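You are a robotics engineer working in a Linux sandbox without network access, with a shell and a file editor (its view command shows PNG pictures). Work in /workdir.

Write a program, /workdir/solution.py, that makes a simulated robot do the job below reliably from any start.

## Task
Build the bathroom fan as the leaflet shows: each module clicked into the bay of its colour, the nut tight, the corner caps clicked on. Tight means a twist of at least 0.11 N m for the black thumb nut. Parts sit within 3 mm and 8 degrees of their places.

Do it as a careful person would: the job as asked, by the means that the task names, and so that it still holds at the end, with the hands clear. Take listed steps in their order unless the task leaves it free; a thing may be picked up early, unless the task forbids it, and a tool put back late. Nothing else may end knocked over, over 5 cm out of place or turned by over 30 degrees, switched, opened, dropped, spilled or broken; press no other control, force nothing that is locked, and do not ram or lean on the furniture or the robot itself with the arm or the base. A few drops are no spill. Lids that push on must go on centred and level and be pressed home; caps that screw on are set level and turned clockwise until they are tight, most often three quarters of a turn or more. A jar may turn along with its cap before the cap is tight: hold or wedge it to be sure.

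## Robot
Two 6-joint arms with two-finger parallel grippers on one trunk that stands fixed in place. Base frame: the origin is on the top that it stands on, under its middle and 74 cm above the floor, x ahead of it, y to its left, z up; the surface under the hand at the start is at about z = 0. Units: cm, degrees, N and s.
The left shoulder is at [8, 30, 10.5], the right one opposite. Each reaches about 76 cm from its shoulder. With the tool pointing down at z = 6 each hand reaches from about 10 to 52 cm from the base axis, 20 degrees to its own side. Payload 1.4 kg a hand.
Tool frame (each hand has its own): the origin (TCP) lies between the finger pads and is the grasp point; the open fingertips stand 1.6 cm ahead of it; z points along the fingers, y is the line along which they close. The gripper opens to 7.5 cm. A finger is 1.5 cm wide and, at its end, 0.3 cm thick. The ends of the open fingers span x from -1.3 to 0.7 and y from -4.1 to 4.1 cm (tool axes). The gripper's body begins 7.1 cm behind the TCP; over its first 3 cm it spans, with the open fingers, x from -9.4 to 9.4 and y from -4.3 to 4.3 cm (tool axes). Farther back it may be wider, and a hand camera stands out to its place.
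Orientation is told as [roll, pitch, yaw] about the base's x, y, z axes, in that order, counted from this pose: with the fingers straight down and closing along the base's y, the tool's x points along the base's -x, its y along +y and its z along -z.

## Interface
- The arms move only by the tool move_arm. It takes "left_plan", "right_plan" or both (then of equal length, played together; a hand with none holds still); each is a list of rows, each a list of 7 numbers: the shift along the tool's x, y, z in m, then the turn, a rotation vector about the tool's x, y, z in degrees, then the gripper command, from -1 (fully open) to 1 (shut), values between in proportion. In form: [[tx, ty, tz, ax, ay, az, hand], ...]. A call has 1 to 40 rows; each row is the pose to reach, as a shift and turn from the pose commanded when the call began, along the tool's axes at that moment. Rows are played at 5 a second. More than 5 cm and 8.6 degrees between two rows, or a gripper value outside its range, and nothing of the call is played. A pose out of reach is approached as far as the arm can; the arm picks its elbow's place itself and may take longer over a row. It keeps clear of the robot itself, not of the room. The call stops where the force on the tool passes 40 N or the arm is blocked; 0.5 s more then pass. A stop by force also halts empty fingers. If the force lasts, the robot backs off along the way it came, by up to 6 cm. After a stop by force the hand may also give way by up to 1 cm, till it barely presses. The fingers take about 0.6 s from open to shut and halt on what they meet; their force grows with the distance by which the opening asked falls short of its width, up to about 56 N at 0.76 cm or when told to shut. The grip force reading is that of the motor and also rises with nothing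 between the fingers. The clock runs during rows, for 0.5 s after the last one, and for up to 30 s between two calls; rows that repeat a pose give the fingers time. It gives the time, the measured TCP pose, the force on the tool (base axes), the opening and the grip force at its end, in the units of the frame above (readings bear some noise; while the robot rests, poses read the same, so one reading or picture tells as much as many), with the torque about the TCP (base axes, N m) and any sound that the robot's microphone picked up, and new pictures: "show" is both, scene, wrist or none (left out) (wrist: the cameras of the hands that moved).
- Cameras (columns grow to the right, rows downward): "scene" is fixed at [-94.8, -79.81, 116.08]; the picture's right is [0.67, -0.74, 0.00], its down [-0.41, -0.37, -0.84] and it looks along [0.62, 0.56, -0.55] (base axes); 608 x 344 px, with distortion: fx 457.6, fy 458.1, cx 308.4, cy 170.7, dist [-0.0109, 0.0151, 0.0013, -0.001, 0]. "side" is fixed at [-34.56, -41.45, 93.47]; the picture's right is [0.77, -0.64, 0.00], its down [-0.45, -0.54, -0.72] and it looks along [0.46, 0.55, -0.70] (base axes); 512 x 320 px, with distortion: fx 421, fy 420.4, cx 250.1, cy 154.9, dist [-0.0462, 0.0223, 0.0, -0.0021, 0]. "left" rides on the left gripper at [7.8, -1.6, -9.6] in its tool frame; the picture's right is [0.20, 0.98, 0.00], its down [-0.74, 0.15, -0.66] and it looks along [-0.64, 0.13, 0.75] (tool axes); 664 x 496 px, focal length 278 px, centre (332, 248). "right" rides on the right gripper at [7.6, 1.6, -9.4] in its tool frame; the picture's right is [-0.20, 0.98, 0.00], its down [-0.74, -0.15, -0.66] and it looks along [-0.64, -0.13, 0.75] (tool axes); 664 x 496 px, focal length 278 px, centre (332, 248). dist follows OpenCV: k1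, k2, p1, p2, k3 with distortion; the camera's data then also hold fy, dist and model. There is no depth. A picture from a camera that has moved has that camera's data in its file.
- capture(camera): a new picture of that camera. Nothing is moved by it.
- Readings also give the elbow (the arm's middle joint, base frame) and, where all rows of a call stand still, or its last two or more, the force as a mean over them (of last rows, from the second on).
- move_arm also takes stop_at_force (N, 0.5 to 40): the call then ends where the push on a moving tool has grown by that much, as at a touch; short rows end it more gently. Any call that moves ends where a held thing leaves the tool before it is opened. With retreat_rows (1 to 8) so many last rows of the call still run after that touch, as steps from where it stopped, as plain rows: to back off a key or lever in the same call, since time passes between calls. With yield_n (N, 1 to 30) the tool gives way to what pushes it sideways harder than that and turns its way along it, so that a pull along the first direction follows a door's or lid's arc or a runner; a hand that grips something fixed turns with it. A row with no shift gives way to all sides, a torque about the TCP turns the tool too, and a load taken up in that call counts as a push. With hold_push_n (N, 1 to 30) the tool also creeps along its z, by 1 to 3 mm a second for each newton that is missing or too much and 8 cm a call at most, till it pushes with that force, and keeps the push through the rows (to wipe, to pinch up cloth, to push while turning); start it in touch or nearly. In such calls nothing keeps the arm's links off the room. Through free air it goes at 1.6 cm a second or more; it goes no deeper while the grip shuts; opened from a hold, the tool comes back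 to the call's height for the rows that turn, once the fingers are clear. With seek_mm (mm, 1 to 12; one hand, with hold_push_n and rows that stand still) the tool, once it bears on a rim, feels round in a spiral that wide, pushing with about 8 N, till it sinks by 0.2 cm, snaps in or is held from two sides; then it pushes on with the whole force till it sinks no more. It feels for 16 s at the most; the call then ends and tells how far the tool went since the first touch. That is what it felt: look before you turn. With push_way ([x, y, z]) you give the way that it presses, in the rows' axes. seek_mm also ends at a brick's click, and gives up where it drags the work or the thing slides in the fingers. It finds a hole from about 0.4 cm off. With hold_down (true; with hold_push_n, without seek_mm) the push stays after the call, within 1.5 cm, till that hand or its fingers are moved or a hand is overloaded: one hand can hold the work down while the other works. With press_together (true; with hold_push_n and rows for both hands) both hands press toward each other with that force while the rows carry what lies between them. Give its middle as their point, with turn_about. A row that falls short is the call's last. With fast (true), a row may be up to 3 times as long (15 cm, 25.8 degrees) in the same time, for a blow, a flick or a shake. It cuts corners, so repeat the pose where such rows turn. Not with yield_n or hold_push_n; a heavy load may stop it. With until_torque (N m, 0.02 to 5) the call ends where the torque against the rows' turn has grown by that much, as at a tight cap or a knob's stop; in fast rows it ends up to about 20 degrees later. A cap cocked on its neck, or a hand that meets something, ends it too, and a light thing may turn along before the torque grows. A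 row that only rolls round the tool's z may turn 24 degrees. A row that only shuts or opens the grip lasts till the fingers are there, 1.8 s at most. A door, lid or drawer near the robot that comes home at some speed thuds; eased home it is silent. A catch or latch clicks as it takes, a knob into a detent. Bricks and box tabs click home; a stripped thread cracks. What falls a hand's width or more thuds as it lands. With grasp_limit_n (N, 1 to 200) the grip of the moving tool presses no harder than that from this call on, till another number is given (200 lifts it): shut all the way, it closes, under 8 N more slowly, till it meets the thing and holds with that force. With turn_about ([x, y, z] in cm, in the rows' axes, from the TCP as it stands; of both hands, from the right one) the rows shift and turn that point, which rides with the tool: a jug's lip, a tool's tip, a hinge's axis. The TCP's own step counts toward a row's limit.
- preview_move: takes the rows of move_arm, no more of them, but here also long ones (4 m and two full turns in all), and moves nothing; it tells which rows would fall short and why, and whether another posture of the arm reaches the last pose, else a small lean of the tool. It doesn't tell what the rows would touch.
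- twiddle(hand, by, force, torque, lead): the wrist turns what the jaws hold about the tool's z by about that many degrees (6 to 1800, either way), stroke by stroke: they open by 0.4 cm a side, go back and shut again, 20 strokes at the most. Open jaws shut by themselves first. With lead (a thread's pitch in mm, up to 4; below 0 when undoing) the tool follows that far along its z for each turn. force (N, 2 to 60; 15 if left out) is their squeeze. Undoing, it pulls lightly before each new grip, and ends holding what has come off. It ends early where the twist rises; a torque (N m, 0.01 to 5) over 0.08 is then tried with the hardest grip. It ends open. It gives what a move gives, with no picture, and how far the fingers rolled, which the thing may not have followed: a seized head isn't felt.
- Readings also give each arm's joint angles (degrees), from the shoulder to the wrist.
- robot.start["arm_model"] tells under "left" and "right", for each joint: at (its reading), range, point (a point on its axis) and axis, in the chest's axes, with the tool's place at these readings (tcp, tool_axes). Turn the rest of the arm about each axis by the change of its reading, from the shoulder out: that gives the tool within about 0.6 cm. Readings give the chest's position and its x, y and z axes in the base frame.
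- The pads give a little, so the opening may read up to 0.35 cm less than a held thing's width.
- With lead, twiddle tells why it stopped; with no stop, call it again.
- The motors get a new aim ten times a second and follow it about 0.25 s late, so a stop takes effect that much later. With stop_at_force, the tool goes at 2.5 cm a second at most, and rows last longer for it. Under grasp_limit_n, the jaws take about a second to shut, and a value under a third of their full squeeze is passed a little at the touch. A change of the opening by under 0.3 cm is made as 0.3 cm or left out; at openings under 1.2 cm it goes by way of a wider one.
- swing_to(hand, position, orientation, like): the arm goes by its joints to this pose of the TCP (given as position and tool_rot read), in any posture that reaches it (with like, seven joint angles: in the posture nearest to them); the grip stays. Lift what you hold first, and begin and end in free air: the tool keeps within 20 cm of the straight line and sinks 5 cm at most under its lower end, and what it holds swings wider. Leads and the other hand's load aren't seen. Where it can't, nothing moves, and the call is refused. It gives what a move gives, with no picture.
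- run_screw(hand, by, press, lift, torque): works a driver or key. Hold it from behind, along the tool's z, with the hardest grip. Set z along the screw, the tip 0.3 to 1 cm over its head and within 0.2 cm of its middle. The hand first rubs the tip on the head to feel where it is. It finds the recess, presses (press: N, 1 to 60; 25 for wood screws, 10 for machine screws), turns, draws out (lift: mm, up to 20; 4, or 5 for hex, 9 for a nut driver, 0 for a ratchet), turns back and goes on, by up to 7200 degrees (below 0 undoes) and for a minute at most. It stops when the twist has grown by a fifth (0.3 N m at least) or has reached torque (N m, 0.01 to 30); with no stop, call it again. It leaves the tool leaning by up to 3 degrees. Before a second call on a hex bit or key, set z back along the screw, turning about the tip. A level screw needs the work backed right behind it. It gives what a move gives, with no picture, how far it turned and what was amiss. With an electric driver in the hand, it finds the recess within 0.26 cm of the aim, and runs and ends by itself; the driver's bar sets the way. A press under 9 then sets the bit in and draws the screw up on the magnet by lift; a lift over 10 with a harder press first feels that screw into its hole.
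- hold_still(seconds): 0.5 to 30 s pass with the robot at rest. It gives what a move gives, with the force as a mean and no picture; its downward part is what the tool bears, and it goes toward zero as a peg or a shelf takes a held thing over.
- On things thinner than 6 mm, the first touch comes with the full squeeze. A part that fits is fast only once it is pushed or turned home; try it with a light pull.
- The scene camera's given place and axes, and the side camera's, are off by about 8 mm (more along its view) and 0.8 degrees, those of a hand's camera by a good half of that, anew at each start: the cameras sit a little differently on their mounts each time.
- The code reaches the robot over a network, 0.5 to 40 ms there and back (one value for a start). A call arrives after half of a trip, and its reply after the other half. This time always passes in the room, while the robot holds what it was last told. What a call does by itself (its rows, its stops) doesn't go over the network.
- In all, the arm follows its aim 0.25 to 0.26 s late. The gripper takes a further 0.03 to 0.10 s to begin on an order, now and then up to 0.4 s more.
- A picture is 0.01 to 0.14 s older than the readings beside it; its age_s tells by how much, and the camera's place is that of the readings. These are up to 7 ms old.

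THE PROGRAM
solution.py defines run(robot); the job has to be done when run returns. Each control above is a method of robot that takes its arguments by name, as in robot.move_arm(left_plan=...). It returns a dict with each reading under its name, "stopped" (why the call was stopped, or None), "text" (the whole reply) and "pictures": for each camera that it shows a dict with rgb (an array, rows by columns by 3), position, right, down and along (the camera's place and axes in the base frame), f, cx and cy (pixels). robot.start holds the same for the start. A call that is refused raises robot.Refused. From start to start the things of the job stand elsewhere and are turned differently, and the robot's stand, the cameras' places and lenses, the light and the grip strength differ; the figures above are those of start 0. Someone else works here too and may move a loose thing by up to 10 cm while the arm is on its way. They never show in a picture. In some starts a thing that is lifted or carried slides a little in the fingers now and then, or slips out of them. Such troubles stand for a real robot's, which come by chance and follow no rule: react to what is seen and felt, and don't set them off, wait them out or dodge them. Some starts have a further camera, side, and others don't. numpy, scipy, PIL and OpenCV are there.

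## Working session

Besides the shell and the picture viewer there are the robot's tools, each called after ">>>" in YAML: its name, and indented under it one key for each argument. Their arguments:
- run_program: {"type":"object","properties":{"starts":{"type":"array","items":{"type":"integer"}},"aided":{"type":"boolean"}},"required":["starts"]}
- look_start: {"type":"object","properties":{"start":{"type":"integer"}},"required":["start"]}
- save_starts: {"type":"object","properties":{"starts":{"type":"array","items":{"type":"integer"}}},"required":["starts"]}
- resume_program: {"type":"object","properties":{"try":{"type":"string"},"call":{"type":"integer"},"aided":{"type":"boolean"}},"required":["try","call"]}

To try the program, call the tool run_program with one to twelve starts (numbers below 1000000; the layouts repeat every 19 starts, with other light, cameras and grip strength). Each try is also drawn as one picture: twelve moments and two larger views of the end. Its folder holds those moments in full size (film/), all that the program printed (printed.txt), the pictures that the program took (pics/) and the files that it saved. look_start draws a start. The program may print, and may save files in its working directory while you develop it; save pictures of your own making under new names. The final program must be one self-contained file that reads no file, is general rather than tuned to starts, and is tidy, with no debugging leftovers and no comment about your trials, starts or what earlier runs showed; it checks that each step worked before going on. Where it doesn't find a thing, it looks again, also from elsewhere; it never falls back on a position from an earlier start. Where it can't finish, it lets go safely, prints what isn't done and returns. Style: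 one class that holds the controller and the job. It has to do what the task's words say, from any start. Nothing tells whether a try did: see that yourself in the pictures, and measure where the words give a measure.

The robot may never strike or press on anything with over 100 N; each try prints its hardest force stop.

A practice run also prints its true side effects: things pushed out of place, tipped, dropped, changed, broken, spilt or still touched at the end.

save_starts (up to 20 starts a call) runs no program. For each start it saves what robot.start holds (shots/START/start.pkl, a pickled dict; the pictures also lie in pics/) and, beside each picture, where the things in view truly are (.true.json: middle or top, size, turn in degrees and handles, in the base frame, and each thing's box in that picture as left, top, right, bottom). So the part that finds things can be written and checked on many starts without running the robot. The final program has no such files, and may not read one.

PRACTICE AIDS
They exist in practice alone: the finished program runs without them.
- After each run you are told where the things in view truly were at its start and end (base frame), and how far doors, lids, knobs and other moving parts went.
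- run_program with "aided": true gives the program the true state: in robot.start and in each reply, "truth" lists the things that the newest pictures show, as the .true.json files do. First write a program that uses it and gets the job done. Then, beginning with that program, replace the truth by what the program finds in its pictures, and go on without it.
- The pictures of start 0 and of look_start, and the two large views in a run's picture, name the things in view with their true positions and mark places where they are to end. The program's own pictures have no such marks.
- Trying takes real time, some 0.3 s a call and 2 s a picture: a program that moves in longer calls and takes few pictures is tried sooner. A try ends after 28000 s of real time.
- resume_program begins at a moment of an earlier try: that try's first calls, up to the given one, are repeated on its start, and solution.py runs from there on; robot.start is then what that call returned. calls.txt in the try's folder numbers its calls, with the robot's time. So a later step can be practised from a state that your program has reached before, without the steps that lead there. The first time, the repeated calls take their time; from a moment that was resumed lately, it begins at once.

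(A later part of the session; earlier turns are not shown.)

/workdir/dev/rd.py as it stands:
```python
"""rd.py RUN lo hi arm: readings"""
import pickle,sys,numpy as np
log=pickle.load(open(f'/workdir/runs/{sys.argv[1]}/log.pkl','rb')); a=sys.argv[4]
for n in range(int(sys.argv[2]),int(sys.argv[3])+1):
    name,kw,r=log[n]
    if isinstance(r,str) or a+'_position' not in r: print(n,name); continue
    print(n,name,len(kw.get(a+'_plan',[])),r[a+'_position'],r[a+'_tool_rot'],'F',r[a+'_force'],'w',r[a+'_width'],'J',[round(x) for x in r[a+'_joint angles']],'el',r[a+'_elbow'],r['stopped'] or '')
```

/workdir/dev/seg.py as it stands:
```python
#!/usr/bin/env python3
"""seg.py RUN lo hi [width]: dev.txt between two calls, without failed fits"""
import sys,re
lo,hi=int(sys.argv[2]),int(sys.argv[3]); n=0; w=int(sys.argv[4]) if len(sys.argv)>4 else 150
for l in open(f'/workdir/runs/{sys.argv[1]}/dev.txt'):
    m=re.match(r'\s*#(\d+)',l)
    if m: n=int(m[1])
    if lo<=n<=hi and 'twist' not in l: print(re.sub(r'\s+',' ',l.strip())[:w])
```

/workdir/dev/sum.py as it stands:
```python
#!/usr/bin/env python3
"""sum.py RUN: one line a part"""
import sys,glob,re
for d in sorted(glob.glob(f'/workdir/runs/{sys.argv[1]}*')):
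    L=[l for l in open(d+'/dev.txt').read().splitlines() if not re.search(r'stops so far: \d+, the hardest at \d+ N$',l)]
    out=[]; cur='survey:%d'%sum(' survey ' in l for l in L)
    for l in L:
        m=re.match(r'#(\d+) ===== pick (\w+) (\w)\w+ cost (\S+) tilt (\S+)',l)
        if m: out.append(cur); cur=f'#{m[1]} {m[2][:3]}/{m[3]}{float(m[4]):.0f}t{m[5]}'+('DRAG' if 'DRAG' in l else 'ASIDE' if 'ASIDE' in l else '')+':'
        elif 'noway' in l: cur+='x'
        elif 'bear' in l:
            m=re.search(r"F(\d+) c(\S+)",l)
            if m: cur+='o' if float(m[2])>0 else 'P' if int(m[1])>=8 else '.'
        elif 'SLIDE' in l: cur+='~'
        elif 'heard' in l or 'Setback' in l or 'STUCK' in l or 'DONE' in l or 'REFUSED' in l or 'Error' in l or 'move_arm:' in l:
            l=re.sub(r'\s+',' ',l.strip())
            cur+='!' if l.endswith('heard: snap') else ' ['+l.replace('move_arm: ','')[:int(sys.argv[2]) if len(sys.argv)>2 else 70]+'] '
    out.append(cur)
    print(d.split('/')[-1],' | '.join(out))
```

```bash
cd /workdir; python3 dev/sum.py 048 200
```

```text
048_start180 survey:14 | #38 mot/r2t10:.o.P | #60 imp/r8t35:.o...P | #82 nut/r4t25DRAG: [Setback: the nut part isn't where it was]  | #91 nut/r3t5:..P | #419 blu/r2t0:...PP!P | #442 bla/r3t15:..ooP!P | #465 ora/r1t0:...PP!P | #489 gre/r2t5:...P!P | #511 gri/r0t0:.o.P | #531 cap/r3t0:.o.!P | #552 cap/r3t0:.o.!P | #572 cap/r4t0:.o.!. | #592 cap/r3t5:...!P [DONE t=1187] 
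048_start181 survey:22 | #42 mot/l3t10: [Setback: the motor part has moved]  | #46 mot/l3t10:..P | #65 imp/l2t0:.o...P | #88 nut/l0t0:..oo.oo.P | #425 blu/l0t0: [Setback: the blue part has moved]  | #427 blu/l0t0:...PP!P | #450 bla/l0t0:...P!P | #472 ora/l2t0:...P!P | #496 gre/l2t0:..PP!P | #520 gri/l0t0:..P | #539 cap/l5t0:.o.!P | #561 cap/l4t0:..!P | #582 cap/l5t20: [Setback: the cap part has moved]  | #585 cap/l5t20:..!P | #603 cap/l4t10: [Setback: the cap part isn't where it was]  | #634 cap/l3t0:..!P [DONE t=1271] 
048_start182 survey:18 [#1 swing_to: heard: thud]  | #29 mot/l3t10:..P | #49 imp/l2t5:...P | #67 nut/l1t5:..P | #393 blu/l5t20: [#399 left hand out of reach, approached as far as the arm can: row 3 (row 3: the arm would meet the robot's body; short by 0.1 cm and 5.0 degrees)]  [#400 REFUSED swing_to it found no way there; nothing moved] ..PP!P | #418 bla/l5t10: [Setback: the black part isn't where it was]  | #443 bla/r5t20:...P!P | #467 ora/r7t30:..oo.oo.oo.oo.!o | #517 gre/l5t25:..ooPP!P | #543 gri/l7t40:.oP | #566 cap/l5t10:!.. | #586 cap/l4t5:..!P | #607 cap/l6t15:.!P | #625 cap/l5t20: [Setback: the cap part isn't where it was]  | #633 cap/r5t15:.oo.oo.oo.oo...!P [DONE t=1449] 
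048_start183 survey:41 | #112 mot/l5t10: [Setback: the motor part has moved]  | #115 mot/l4t10: [Setback: the motor part has moved]  | #117 mot/l5t10: [Setback: the motor part has moved]  | #119 mot/l4t10: [Setback: the motor part has moved]  | #121 mot/l5t10: [Setback: the motor part has moved]  | #123 mot/l4t10: [Setback: the motor part has moved]  | #125 mot/l5t10: [Setback: the motor part isn't where it was]  | #130 mot/l5t10:.o.P | #152 imp/l0t0:.o...P | #175 nut/l2t0:..oo.oo.oo.P | #518 blu/l0t0:..o.PP!P | #544 bla/l3t0:..o.P!P | #568 ora/l1t0:..ooP!P | #591 gre/l1t0:..PP!P | #615 gri/l0t0:.o.P | #637 cap/l4t0: [Setback: the cap part has moved]  | #640 cap/l4t0:..!P | #660 cap/l3t0:.o.!P | #680 cap/l3t0:..!P | #700 cap/l3t0: [Setback: the cap part isn't where it was]  | #706 cap/l4t0:.o.!P [DONE t=1501] 
048_start184 survey:15 | #41 mot/l5t10:..P | #61 imp/l1t0:....P | #82 nut/l0t0:...P | #409 blu/l0t0:...PP!P | #434 bla/l1t0:..PP!P | #456 ora/l1t0:...P!P | #479 gre/l1t0:..PPPPP!P | #510 gri/l6t0:.o.P | #530 cap/l4t0:.o..!P | #550 cap/l3t0:...!P | #569 cap/l6t25: [Setback: the cap part has moved]  | #572 cap/l7t30:.o!P | #590 cap/l3t0: [Setback: the cap part isn't where it was]  | #600 cap/l3t0: [Setback: the cap part has moved]  | #605 cap/l3t0:.o.!P [DONE t=1179] 
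048_start185 survey:11 | #36 mot/l3t10:~...P | #58 imp/l2t0:.o...P | #82 nut/l1t0:..P | #408 blu/l0t0:..o.PP!P | #432 bla/l0t0:..o.P!P | #456 ora/l1t0:...P!P | #479 gre/l7t0:..o.PP!P | #505 gri/l0t0:.o.P | #526 cap/l4t0:.o.!P | #547 cap/l5t0:.o..!P | #567 cap/l5t10:.o!P | #586 cap/l3t0:..!P [DONE t=1167] 
048_start186 survey:14 | #35 mot/l4t10:..P | #55 imp/l2t0:....P | #78 nut/l0t0: [Setback: the nut part has moved]  | #80 nut/l0t0:..P | #406 blu/l1t0: [#416 stopped in row 5 (left hand): the held thing left the tool; the commanded pose is now the measured one]  [Setback: the arm was stopped on its way]  | #420 blu/l2t0:...PP!P | #444 bla/l14t15:...P!P | #466 ora/l7t20: [Setback: a pose is out of reach]  | #470 ora/l9t20: [Setback: a pose is out of reach]  | #474 ora/l11t25:..ooPP!P | #501 gre/l1t0:...P!P | #523 gri/l0t0:.o.P | #546 cap/l4t0: [Setback: the cap part isn't where it was]  | #552 cap/l4t0:...!P | #573 cap/l4t0:...!P | #595 cap/l3t0: [Setback: the cap part has moved]  | #598 cap/l3t0:..!P | #615 cap/l13t35DRAG: | #636 cap/l4t5:..!P [DONE t=1248] 
048_start187 survey:13 | #38 mot/l5t10:.o.P | #62 imp/l2t0:....P | #85 nut/l0t0:..P | #411 blu/l1t0:...PP!P | #437 bla/l2t5:...P!P | #458 ora/l1t0:...P!P | #480 gre/l7t10:..PP!P | #504 gri/l1t5:.o.P | #525 cap/l4t5:...!P | #545 cap/l4t5:..!P | #564 cap/l8t15:...!P | #586 cap/l3t5:...!P [DONE t=1136] 
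048_start188 survey:13 | #29 mot/l5t10: [Setback: the motor part has moved]  | #32 mot/l4t10: [#39 stopped in row 4 (left hand): the held thing left the tool; the commanded pose is now the measured one]  [Setback: the motor part isn't held as it should be]  | #45 mot/l4t10:...P | #65 imp/l0t0:....P | #87 nut/l1t0:.~.P | #418 blu/l4t0:...PP!Pxxx | #447 bla/l20t31DRAG: | #464 bla/l1t5:..o.P!P | #487 ora/l1t0:...P!P | #510 gre/l2t5: [Setback: no clear way leads to the housing] . | #531 gre/l1t0:..oP!P | #557 gri/l1t0:..P | #577 cap/l4t5:.!. | #599 cap/l8t0:..!P | #619 cap/l6t5:...!P | #640 cap/l4t10:.oo!P [DONE t=1280] 
048_start189 survey:10 | #34 mot/l5t10:..P | #54 imp/l0t0:....P | #76 nut/l4t0:..P | #403 blu/l1t0:...PP!P | #427 bla/l2t0:...P!P | #451 ora/l1t0:...PP!P | #477 gre/l1t0:...PP!P | #503 gri/l0t0:.o.P | #524 cap/l3t0:.o!. | #544 cap/l3t5:...!P | #564 cap/l4t5: [#573 stopped in row 10 (left hand): the force on the tool passed its limit at 40 N (the readings are from after the stop); the commanded pose is now the measured one] ~..PPPP!P | #596 cap/l4t5:.o..!P [DONE t=1173] 
048_start190 survey:21 | #61 mot/l4t10:..P | #81 imp/l0t0:.o...P | #105 nut/l0t0:..P | #436 blu/l1t0:..PP!P | #459 bla/l1t0:..PP!P | #483 ora/l1t0: [Setback: the orange part has moved]  | #486 ora/l2t0:...P!P | #509 gre/l1t0:..PP!P | #533 gri/l0t0:.o.P | #555 cap/l3t0:.o..!P | #577 cap/l3t5:...!P | #596 cap/l3t0:...!P | #617 cap/l3t0:...!P [DONE t=1212] 
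048_start191 survey:14 | #36 mot/l3t10:..P | #54 imp/l3t5:....P | #76 nut/l1t0:..ooP | #403 blu/l6t21DRAG: | #421 blu/l1t0:..o.PP!P | #446 bla/l1t0:...P!P | #471 ora/l1t0:..ooP!P | #495 gre/l5t5:..oP!P | #520 gri/l1t5:.o.P | #544 cap/l4t5:..!. | #566 cap/l3t5:.o.!P | #587 cap/l3t5:.o.!P | #608 cap/l3t5:.oo.!P [DONE t=1259] 
```

View /workdir/runs/048_start182/film.png

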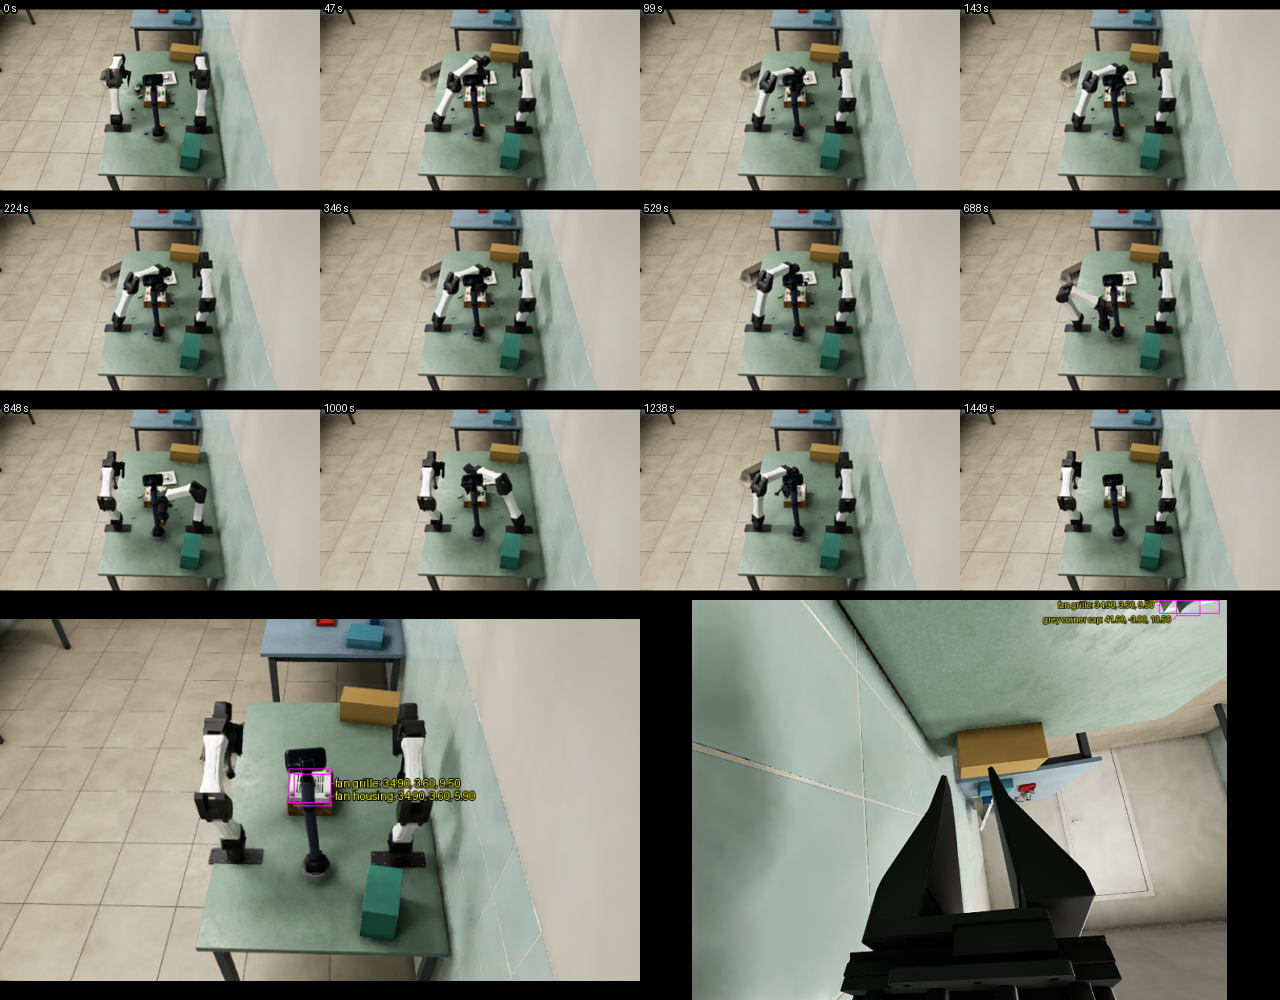

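```bash
cd /workdir; python3 dev/seg.py 048_start189 564 596 200; python3 dev/rd.py 048_start189 568 580 left | cut -c1-200; python3 dev/seg.py 048_start183 112 132 200 | grep -v "survey\|cap q\|black\|nut q" | head -60; python3 dev/seg.py 048_start186 466 476 200
```

```text
#568 cap q0.86 n50 off 1.07 -0.41 -0.01 0.1 -0.0 0.0
#564 ===== pick cap left cost 4.0 tilt 5 w 3.2 t=1047 [ 37.99 -10.95] -> [33.3 17.96 9.8 ]
#571 cap q0.88 n51 off 0.16 -0.42 0.10 -0.0 0.0 -0.0
#572 cap q0.10 n5 off -0.40 -0.30 0.07 -0.0 -0.0 0.0
#573 move_arm: stopped in row 10 (left hand): the force on the tool passed its limit at 40 N (the readings are from after the stop); the commanded pose is now the measured one
#574 cap q0.16 n8 off -0.72 -0.31 0.10 0.0 -0.0 0.0
#576 cap q0.51 n19 off 0.26 -0.03 -0.09 0.1 0.3 0.1
#576 cap q0.74 n26 off 0.22 0.07 -0.26 -0.1 -0.4 -0.3
#578 cap q0.27 n9 off -0.00 0.00 -0.00 -0.0 -0.0 0.0
#578 cap q0.74 n25 off -0.08 0.12 -0.36 0.4 -0.4 0.7
#578 SLIDE cap [ 0.11 -0.06 0.37 -0.46 0.25 -0.71]
#579 cap q0.79 n27 off 0.00 -0.00 -0.00 0.0 0.0 0.0
#579 cap q0.85 n29 off 0.00 0.01 0.00 0.3 -0.2 0.1
#579 grille q1.00 n82 off 0.08 -0.03 -0.13 0.1 -0.0 0.1
#580 cap q0.76 n26 off -0.00 -0.00 -0.00 0.0 0.0 0.0
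#580 cap q0.76 n25 off -0.00 0.01 0.00 0.3 0.0 -0.6
#580 grille q1.00 n77 off 0.06 -0.03 -0.13 0.1 -0.0 0.0
#581 cap q0.74 n25 off -0.00 -0.00 -0.00 0.0 0.0 0.0
#581 cap q0.74 n25 off 0.01 -0.01 -0.01 0.2 -0.1 0.2
#581 grille q1.00 n72 off 0.06 -0.04 -0.13 0.1 -0.0 -0.0
#582 bear cap h0.65 F2 c0.0 -> Fz 1 at [-0.01 0.15 0.27] None
#583 bear cap h0.00 F3 c0.0 -> Fz 6 at [0.01 0.12 0.02] None
#584 bear (press) F9 c0.0 Fz 10 [-0.09 -0.07 -0.08 -0.13 0.28 0.01]
#585 bear (press) F14 c0.0 Fz 14 [-0.07 -0.08 -0.16 -0.34 0.24 0.22]
#586 bear (press) F19 c0.0 Fz 17 [-0.08 -0.17 -0.22 -0.46 0.41 0.03]
#587 bear (press) F24 c0.0 Fz 23 [-0.07 -0.2 -0.31 -0.46 0.41 0.03]
#595 move_arm: heard: snap
#595 bear (press) F12 c0.0 Fz 12 [ 0.09 -0.27 -0.14 -0.69 -0.23 -0.06]
#596 ===== pick cap left cost 3.8 tilt 5 w 3.2 t=1118 [36.85 12.83] -> [33.11 31.14 9.8 ]
568 move_arm 5 [36.79, -11.89, 6.48] [7.3, 2.2, -148.2] F [1.9, -2.6, 0.9] w 3.24 J [59, 57, 0, 34, 81, 92, -89] el [18.3, 9.2, 24.89] 
569 move_arm 3 [37.6, -12.52, 5.38] [7.8, 2.4, -148.5] F [-5.5, 9.1, -2.2] w 3.24 J [59, 60, 0, 32, 80, 92, -90] el [18.81, 8.71, 23.7] 
570 move_arm 3 [38.73, -14.22, 4.49] [10.9, 2.4, -148.3] F [-5.8, 8.9, -3.0] w 3.24 J [59, 64, 0, 26, 79, 92, -90] el [19.31, 7.99, 22.12] 
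571 move_arm 11 [37.78, -12.42, 2.08] [5.0, 2.9, -148.8] F [5.0, -9.9, 2.5] w 3.24 J [59, 64, 0, 32, 80, 93, -90] el [19.31, 7.99, 22.12] 
572 move_arm 12 [39.56, -15.41, 3.12] [12.6, 2.9, -148.4] F [-0.9, 1.5, -1.4] w 3.24 J [59, 68, 0, 22, 77, 93, -90] el [19.69, 7.29, 20.4] 
573 move_arm 10 [39.76, -15.69, 2.7] [13.2, 3.2, -148.4] F [3.1, -4.3, 1.7] w 3.22 J [59, 68, 0, 23, 76, 93, -90] el [19.71, 7.29, 20.32] stopped in row 10 (left hand): the force on the tool passed it
574 swing_to 0 [39.77, -15.69, 2.76] [13.3, 3.3, -148.4] F [-2.1, 5.4, -1.6] w 3.24 J [59, 68, 0, 24, 75, 93, -90] el [19.6, 7.31, 20.49] 
575 move_arm 2 [39.84, -15.75, 2.79] [13.5, 3.3, -148.4] F [0.9, -1.4, 0.0] w 1.47 J [59, 68, 0, 23, 76, 93, -90] el [19.7, 7.3, 20.3] 
576 move_arm 5 [39.74, -15.7, 5.35] [16.8, 3.4, -148.2] F [5.5, -10.2, 1.6] w 1.47 J [59, 60, 0, 34, 69, 94, -90] el [18.79, 8.82, 23.81] 
577 preview_move
578 move_arm 18 [32.42, 16.89, 14.92] [8.2, 0.4, -55.2] F [2.2, -1.1, 0.7] w 1.47 J [34, 11, 0, 87, 79, 98, -22] el [11.9, 26.0, 36.37] 
579 move_arm 12 [32.28, 17.31, 13.86] [8.1, 0.7, -55.4] F [-0.2, -0.4, -0.3] w 1.47 J [33, 10, 0, 91, 76, 98, -22] el [11.71, 26.28, 36.5] 
580 move_arm 12 [32.39, 17.32, 12.71] [8.1, 0.7, -55.2] F [-1.5, -0.7, -0.5] w 1.47 J [33, 11, 0, 93, 74, 98, -22] el [11.69, 26.21, 36.39] 
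#112 motor q0.71 n84 off 0.52 0.59 -0.01 -0.3 0.2 -8.0
#112 motor q0.71 n78 off 0.52 0.60 -0.01 -0.2 0.2 12.3
#112 motor q0.81 n89 off -0.01 -0.01 -0.00 -0.2 0.2 0.8
#115 motor q0.77 n90 off 0.09 0.01 -0.02 0.1 0.1 1.0
#115 motor q0.70 n77 off 0.00 0.01 -0.01 0.1 -0.1 4.1
#112 ===== pick motor left cost 5.0 tilt 10 w 5.7 t=299 [ 2.51 43.09] -> [26.63 24.84 1.8 ]
Setback: the motor part has moved
#117 motor q0.63 n69 off -0.01 -0.04 -0.01 -0.1 0.2 -16.4
#117 motor q0.67 n74 off -0.00 0.00 -0.01 -0.0 0.1 -0.3
#115 ===== pick motor left cost 4.0 tilt 10 w 5.7 t=304 [ 2.6 43.11] -> [26.63 24.84 1.8 ]
Setback: the motor part has moved
#119 motor q0.75 n90 off 0.10 0.07 -0.01 0.0 0.2 4.8
#119 motor q0.71 n78 off -0.00 0.01 -0.01 0.1 -0.0 1.6
#117 ===== pick motor left cost 4.9 tilt 10 w 5.7 t=307 [ 2.58 43.07] -> [26.63 24.84 1.8 ]
Setback: the motor part has moved
#121 motor q0.62 n68 off -0.10 -0.07 -0.01 0.0 0.0 -13.7
#121 motor q0.71 n84 off -0.01 0.01 -0.01 0.1 0.1 7.9
#119 ===== pick motor left cost 4.1 tilt 10 w 5.7 t=310 [ 2.68 43.15] -> [26.63 24.84 1.8 ]
Setback: the motor part has moved
#123 motor q0.74 n86 off 0.10 0.06 -0.01 0.0 0.1 -4.4
#123 motor q0.64 n70 off 0.00 0.00 -0.00 0.0 -0.1 -0.1
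#121 ===== pick motor left cost 5.0 tilt 10 w 5.7 t=313 [ 2.57 43.09] -> [26.63 24.84 1.8 ]
Setback: the motor part has moved
#125 motor q0.65 n72 off -0.09 -0.05 -0.01 0.1 0.1 -6.0
#125 motor q0.71 n78 off -0.01 -0.00 -0.01 -0.0 0.1 -1.1
#123 ===== pick motor left cost 4.1 tilt 10 w 5.7 t=316 [ 2.67 43.15] -> [26.63 24.84 1.8 ]
Setback: the motor part has moved
#127 motor q0.68 n79 off 0.08 0.02 -0.02 0.0 -0.1 9.9
#127 motor q0.56 n62 off -0.00 0.00 -0.01 0.0 -0.0 -0.2
#127 motor q0.66 n77 off 0.08 0.02 -0.01 0.0 -0.1 10.2
#127 motor q0.59 n65 off -0.00 0.00 -0.01 0.0 -0.0 -1.1
#125 ===== pick motor left cost 5.3 tilt 10 w 5.7 t=318 [ 2.57 43.11] -> [26.63 24.84 1.8 ]
Setback: the motor part isn't where it was
#130 motor q0.65 n72 off 0.52 0.14 0.00 -0.0 0.3 -24.3
#130 motor q0.70 n77 off 0.52 0.13 -0.00 -0.2 0.3 -28.5
#130 motor q0.75 n83 off -0.01 -0.01 0.00 -0.2 0.3 5.8
#130 ===== pick motor left cost 5.4 tilt 10 w 5.7 t=326 [ 2.51 43.12] -> [26.63 24.84 1.8 ]
#469 orange q0.83 n44 off -0.04 -1.25 0.18 0.1 0.2 0.6
#466 ===== pick orange left cost 7.0 tilt 20 w 3.4 t=822 [45.15 -4.93] -> [20.51 24.96 7.4 ]
Setback: a pose is out of reach
#473 orange q0.93 n50 off 0.08 -0.31 0.02 0.1 0.0 0.4
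#470 ===== pick orange left cost 8.6 tilt 20 w 4.8 t=831 [45.1 -6.18] -> [20.51 24.96 7.4 ]
Setback: a pose is out of reach
#474 ===== pick orange left cost 10.8 tilt 25 w 3.4 t=839 [45.18 -6.49] -> [20.51 24.96 7.4 ]
```

```bash
cd /workdir; ls; wc -l src/*; cat dev/build.py; cat dev/go.sh
```

```text
dev
layouts.txt
pics
runs
shots
solution.py
src
src_039
src_040
src_046
start0
viz
   215 src/a_head.py
    11 src/a_init.py
   377 src/b_arm.py
   441 src/c_see.py
    89 src/d_chart.py
   290 src/e_find.py
   547 src/f_job.py
     3 src/g_run.py
  1973 total
#!/usr/bin/env python3
"""build.py [dev file ...]: joins src/*.py (and the dev files) into solution.py"""
import sys,glob
parts=[open(f).read().rstrip('\n')+'\n' for f in sorted(glob.glob('/workdir/src/*.py'))]
text='\n'.join(parts)
for f in sys.argv[1:]: text+='\n\n'+open(f'/workdir/dev/{f}.py').read()
open('/workdir/solution.py','w').write(text)
compile(text,'solution.py','exec')
print(len(text.splitlines()),'lines')
#!/bin/bash
cd /workdir; python3 dev/build.py spy aid main "$@"
```

```bash
cd /workdir; cat src/a_head.py src/a_init.py src/g_run.py
```

```text
"""Builds the bathroom fan: motor, impeller, nut, four modules, grille, four caps.

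Lengths are in cm, angles in degrees and forces in N. A pose is a 4 x 4 matrix. A twist is a shift and
a rotation vector along the world's axes. A part's origin is the middle of its underside. A posture is
the six joint angles as the motors read them, signed alike for both arms.
"""
import itertools
import re
from types import SimpleNamespace as Record

import cv2
import numpy as np
from scipy.linalg import block_diag
from scipy.spatial import ConvexHull
from scipy.spatial.transform import Rotation

# The robot.
UPPER_ARM, FOREARM, WRIST, TOOL = 26.4, (-6.0, 24.5), 7.4, (4.4, 0.0, 16.63)
STIFFNESS = np.array([80.0, 80.0, 80.0, 10.0, 10.0, 10.0])      # N m per radian
FRICTION = 1.5                                                  # what the stiff joints lose of a push
FULL_OPENING = 7.5
FINGERS_DOWN = np.diag([-1.0, 1.0, -1.0, 1.0])
FINGER_FRONT = np.array([[0.65, 0.25, 1.55], [0.68, 0.72, -1.13], [0.68, 2.25, -4.8]])
FINGER_BACK = np.array([[-0.62, 0.0, 1.5], [-2.2, 0.0, -0.5], [-2.95, 0.0, -2.5], [-3.95, 0.0, -5.0]])
# Balls (x, y, z, radius) that cover a finger, counted from its pad, and the rest of the hand.
FINGER_BALLS = np.array(
    [[0.45, 0.12, 1.35, 0.22], [-0.45, 0.12, 1.3, 0.22], [0.35, 0.2, 0.5, 0.35], [-1.15, 0.2, 0.4, 0.35],
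     [0.25, 0.3, -0.5, 0.45], [-1.9, 0.25, -0.55, 0.45], [0.1, 0.5, -1.9, 0.6], [-2.8, 0.3, -1.35, 0.5],
     [-3.6, 0.35, -2.15, 0.6], [-0.2, 0.8, -3.5, 0.95], [-4.85, 0.5, -3.3, 0.75], [-6.3, 0.7, -4.45, 0.9],
     [-0.3, 1.3, -5.4, 1.25], [-3.0, 1.2, -5.4, 1.25], [-5.6, 1.2, -5.6, 1.25], [-8.5, 1.3, -5.7, 1.25]])
HAND_BALLS = np.array(
    [[x, y, -7.8, 1.5] for x in (-1.0, -4.4, -7.8) for y in (-3.3, 0.0, 3.3)]
    + [[-4.4, 0.0, -11.2, 3.2], [-4.4, 0.0, -14.5, 3.2], [3.0, 0.0, -11.0, 1.6]])
CAMERA_SIZE = 2.3
# Balls on the links: (number of the joint that carries it, x, y, z, radius).
LINK_BALLS = np.array(
    [[1, 0, 0, 8, 3.4], [1, 0, 0, 14, 3.4], [1, 0, 0, 20, 3.6], [2, 0, 0, 0, 4.6], [2, -5.5, 0, 6, 3.8],
     [2, -6, 0, 12, 3.2], [2, -6, 0, 18, 3.2], [2, -6, 0, 24.5, 3.9], [3, 3.5, 0, -3, 3.0],
     [3, 5.5, 0, -7.4, 3.2], [3, 0, 0, -7.4, 3.2]])
# The mast as blocks (x, y, heading, half x, half y, radius, top).
MAST = [(0, 0, 0, 0, 0, 4.5, 5.0), (-0.5, 0, 0, 0, 0, 2.4, 12.0), (-3.0, 0, 0, 0, 0, 2.6, 22.0), (-7.5, 0, 0, 0, 0, 4.0, 70.0)]
BASE_PLATE = (3.6, 10, 0, 0.3)                                  # under an arm: half x, half y, radius, top
# Balls that the robot keeps its hands out of: at the mast's foot, along an arm's base, and on its first links.
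FOOT_BALLS = np.array([[-1.0, 0, 2.0, 4.9], [0.5, 0, 3.2, 4.9], [0, 0, 8.5, 3.3]])
BASE_BALLS = np.array([[0.55, y, -6.3, 3.92] for y in np.linspace(-7.6, 7.6, 11)])
ROOT_BALLS = np.array([[0, 1.6, 0, 0.1, 5.2], [1, 0.6, 0, 27, 6.3]] + [[1, 1 - z / 10, 0, z, 4.15] for z in range(3, 23, 3)])
# What is unknown about an arm: base shift and tilt, joint offsets, sag, camera shift and turn.
ARM_DOUBT = np.array([2.0, 2.0, 1.0, 0.4, 0.4] + [1.0, 1.5, 1.5, 3.0, 2.5, 2.0] + [0.5] * 3
                     + [0.35] * 3 + [0.35] * 3)
PRIOR_DOUBT = np.r_[[30.0] * 3, ARM_DOUBT, ARM_DOUBT]           # the housing's place and heading, and both arms
HOME_DOUBT = 0.3                                                # how well the TCP is read at the start
SPOT_DOUBT = np.diag([0.8, 0.8, 1.5, 2.5, 2.5, 3.0]) ** 2       # about the housing, when spotted by its bays' colours
JOINT_PLAY = np.array([0.17, 0.1, 0.12, 0.18, 0.22, 0.22])

# The map of the table: its corner, its cells along x and y, and their size; the chart has cells of 1 cm.
MAP_CORNER, MAP_SHAPE, CELL = np.array([-36.0, -96.0]), (448, 768), 0.25
CHART = MAP_CORNER + np.moveaxis(np.indices(np.array(MAP_SHAPE) // 4), 0, -1)
LEVELS, TALLEST = (0.0, 3.0, 9.0, 18.0), 28.0
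# From the logarithms of red, green and blue to brightness, greenness and warmth.
TINTS = np.array([[1 / 3, 1 / 3, 1 / 3], [-0.5, 1, -0.5], [0.5, 0, -0.5]])

# The fan. "half" and "radius" give a part's outline, "nip" the height of the fingertips on it, "entry" and "seat" the
# heights of its underside as it meets its opening and when home, "grips" and "folds" the numbers of ways round that
# it can be held and that it fits, and "stir" and "swivel" how widely it is worked in.
PLATE, WELL, BAY_WALL, PIN_TOP, CUP_RIM, PIN = 7.4, 4.6, 7.9, 10.8, 3.6, 6.59
CORNERS = np.array([[-1, -1], [1, -1], [1, 1], [-1, 1]])
BAYS = {"blue": (6.12, 0.0), "black": (-6.12, 0.0), "orange": (0.0, -6.12), "green": (0.0, 6.12)}
ROUND = dict(half=(0, 0), grips=24, folds=12, stir=0.5, swivel=0.0, nudge=(0.3, 0.3, 0), clicks=False)
MODULE = dict(radius=0.0, top=1.7, nip=0.75, entry=7.9, seat=7.4,
              grips=4, folds=2, stir=0.5, swivel=3.0, nudge=(0.25, 0.25, 0), clicks=True)
KINDS = {
    "motor": Record(**dict(ROUND, radius=2.06, top=3.6, nip=2.5, entry=3.5, seat=1.8, folds=2, swivel=5.0, nudge=(0, 0, 12))),
    "impeller": Record(**dict(ROUND, radius=1.61, top=2.4, nip=1.5, entry=9.0, seat=5.5)),
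    "nut": Record(**dict(ROUND, radius=1.1, top=1.4, nip=0.4, entry=9.0, seat=8.5, stir=0.8)),
    "blue": Record(half=(0.9, 1.2), **MODULE),
    "black": Record(half=(0.9, 1.45), **MODULE),
    "orange": Record(half=(1.6, 0.9), **MODULE),
    "green": Record(half=(2.1, 0.9), **MODULE),
    "grille": Record(**dict(ROUND, radius=1.95, top=3.8, nip=2.65, entry=9.0, seat=7.6, folds=4, swivel=1.5)),
    "cap": Record(**dict(ROUND, radius=0.8, top=1.4, nip=0.4, entry=10.8, seat=9.8, clicks=True)),
    "toppled motor": Record(**dict(ROUND, radius=2.06, top=4.1, nip=1.2, folds=0, grips=2)),
}
# Where a part is tried, one after the other, in units of its "nudge" along x and y and about z.
NUDGES = np.array([[0, 0, 0], [1, 0, 1], [-1, 0, -1], [0, 1, 2], [0, -1, -2]])
NUT_HOME, NUT_PITCH, NUT_TORQUE = 7.9, 0.1, 0.18
GRILLE_FACE, SHAFT_TOP, COPPER_BAND = 2.3, 7.2, (1.11, 2.465)
ON_ITS_SIDE = np.array([[0, 0, 1, -2.6], [0, 1, 0, 0], [-1, 0, 0, 2.06], [0, 0, 0, 1]])       # the motor's pose when toppled
LUG = Record(middle=2.21, half=np.array([0.2, 0.2]), top=1.5)
BAY_COLOURS = {"blue": (0.12, 0.3, 0.6), "black": (0.08, 0.08, 0.08), "orange": (1.0, 0.5, 0.1), "green": (0.15, 0.48, 0.15)}
# A loose part's colours, the telling one first, the radius within which they prevail, and that of its shadow.
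LOOKS = {"motor": ("grey orange black", 2.0, 4.0), "impeller": ("grey", 3.6, 5.0), "grille": ("white black", 7.5, 11.5),
         "nut": ("black", 1.0, 2.0), "cap": ("grey", 0.7, 1.6), "black": ("black grey", 1.2, 2.6),
         "blue": ("blue grey", 1.2, 2.4), "orange": ("orange grey", 1.2, 2.6), "green": ("green grey", 1.3, 3.0)}
STEPS = ([(kind, (0, 0)) for kind in ("motor", "impeller", "nut")] + list(BAYS.items()) + [("grille", (0, 0))]
         + [("cap", place) for place in PIN * CORNERS])
# Upright blocks (x, y, half x, half y, radius, top) that make up a thing.
BLOCKS = {name: [(0, 0, *kind.half, kind.radius, kind.top)] for name, kind in KINDS.items()}
BLOCKS["motor"] += [(0, 0, 0, 0, 0.35, SHAFT_TOP)]
BLOCKS["toppled motor"] = [(-0.8, 0, 1.8, 2.06, 0, 4.1), (2.8, 0, 1.8, 0.4, 0, 2.5)]
BLOCKS["impeller"] += [(0, 0, 0, 0, 4.3, 1.4)]
BLOCKS["grille"] += [(0, 0, 8, 8, 0, GRILLE_FACE)]
BLOCKS["housing"] = ([(0, 0, 8, 8, 0, PLATE), (0, 0, 9, 9, 0, 1.1), (0, 0, 12, 1.5, 0, 0.6)]
                     + [(*xy, 1.9, 1.9, 0, PLATE) for xy in 6.85 * CORNERS]
                     + [(*xy, 0, 0, 0.8, 9.3) for xy in PIN * CORNERS]
                     + [(*xy, 0, 0, 0.4, PIN_TOP) for xy in PIN * CORNERS])


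def shift(x=0.0, y=0.0, z=0.0):
    """The pose, or array of poses, that shifts by so much."""
    way = np.stack(np.broadcast_arrays(x, y, z), -1)
    pose = np.tile(np.eye(4), way.shape[:-1] + (1, 1))
    pose[..., :3, 3] = way
    return pose


def turn(axis, degrees):
    """The pose, or array of poses, that turns about the axis "x", "y" or "z"."""
    angle = np.radians(degrees)
    i, j = {"x": (1, 2), "y": (2, 0), "z": (0, 1)}[axis]
    pose = np.tile(np.eye(4), np.shape(angle) + (1, 1))
    pose[..., i, i] = pose[..., j, j] = np.cos(angle)
    pose[..., j, i], pose[..., i, j] = np.sin(angle), -np.sin(angle)
    return pose


def carried(pose, points):
    """The points as a pose, or each of an array of poses, carries them."""
    return points @ np.swapaxes(pose[..., :3, :3], -1, -2) + pose[..., None, :3, 3]


def twisted(pose, twist):
    """The pose shifted, and turned about its own origin."""
    result = pose.copy()
    result[:3, :3] = Rotation.from_rotvec(twist[3:], degrees=True).as_matrix() @ pose[:3, :3]
    result[:3, 3] += twist[:3]
    return result


def twist_between(start, end):
    spin = Rotation.from_matrix(end[:3, :3] @ start[:3, :3].T).as_rotvec(degrees=True)
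    return np.r_[end[:3, 3] - start[:3, 3], spin]


def hinge_twists(axes, pivots, point):
    """As columns, the twists at a point for one degree about each of these axes."""
    return np.vstack([np.radians(np.cross(axes, point - pivots)).T, np.transpose(axes)])


def heading(pose):
    return np.degrees(np.arctan2(pose[1, 0], pose[0, 0]))


def slant(pose):
    return np.degrees(np.arccos(np.clip(pose[2, 2], -1, 1)))


def upright(pose):
    return shift(*pose[:3, 3]) @ turn("z", heading(pose))


def grid(*axes):
    """All combinations of the values, as one flat array for each axis."""
    return [values.ravel() for values in np.meshgrid(*axes, indexing="ij")]


def span(reach, step):
    """Evenly spaced values from -reach to reach, zero among them."""
    count = int(np.ceil(reach / step))
    return np.linspace(-reach, reach, 2 * count + 1)


def line(start, end, count, sign=0, trim=0.15):
    """Edge samples (point, tangent, sign); the sign is 1 where it is brighter to the edge's right."""
    start, way = np.array(start, float), np.subtract(end, start)
    points = start + way * np.linspace(trim, 1 - trim, count)[:, None]
    return np.hstack([points, np.tile(np.r_[way / np.linalg.norm(way), sign], (count, 1))])


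def arc(centre, radius, count, sign=0, middle=0.0, reach=np.pi):
    """Edge samples on a level circle, anticlockwise, within so many radians of a direction."""
    angle = middle + reach * ((2 * np.arange(count) + 1) / count - 1)
    outward = np.stack([np.cos(angle), np.sin(angle), np.zeros(count)], 1)
    return np.hstack([centre + radius * outward, np.cross([0, 0, 1], outward), np.full((count, 1), sign)])


def sides(centre, half, z):
    """The four sides of a level rectangle, anticlockwise, as (start, end, outward normal)."""
    for a, b in zip(CORNERS, np.roll(CORNERS, -1, 0)):
        yield np.r_[centre + a * half, z], np.r_[centre + b * half, z], np.r_[(a + b) / 2, 0]


def block_corners(block, bottom=0.0):
    x, y, half_x, half_y, radius, top = block
    outline = arc([x, y, 0], radius, 16)[:, :2] if radius else [x, y] + CORNERS * [half_x, half_y]
    return np.array([[*point, z] for point in outline for z in (bottom, top)])


def disc(radius):
    """A round kernel of that radius in cells."""
    return np.uint8(np.hypot(*np.meshgrid(*[span(np.ceil(radius), 1)] * 2)) <= radius)


def hull_planes(points):
    return np.unique(ConvexHull(points).equations.round(5), axis=0)


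class FanBuilder:
    """The controller of both arms and the job."""

    class Stuck(Exception):
        """The job can't go on."""

    class Setback(Exception):
        """A step has failed and may be tried again."""

    def __init__(self, robot):
        self.robot = robot
        self.estimate, self.covariance = np.zeros(len(PRIOR_DOUBT)), np.diag(PRIOR_DOUBT ** 2)
        self.sightings, self.surveys, self.leads, self.twists, self.clicked = [], [], [], [], False
        self.housing = Record(kind="housing", pose=None, fitted=False, seat=np.eye(4))
        self.parts = [Record(kind=kind, pose=None, sighting=None, fitted=False, moves=0, tried=[],
                             seat=shift(*place, KINDS[kind].seat)) for kind, place in STEPS]
        self.arms = [self.describe_arm(name, number) for number, name in enumerate(("left", "right"))]
        self.table = np.zeros(CHART.shape[:2], bool)
        self.curiosity = np.max([np.linalg.norm(CHART - arm.base[:2, 3], axis=2) < 62 for arm in self.arms], 0) * 1.0
        self.margins, self.worker = None, self.arms[0]

def run(robot):
    FanBuilder(robot).build()
```

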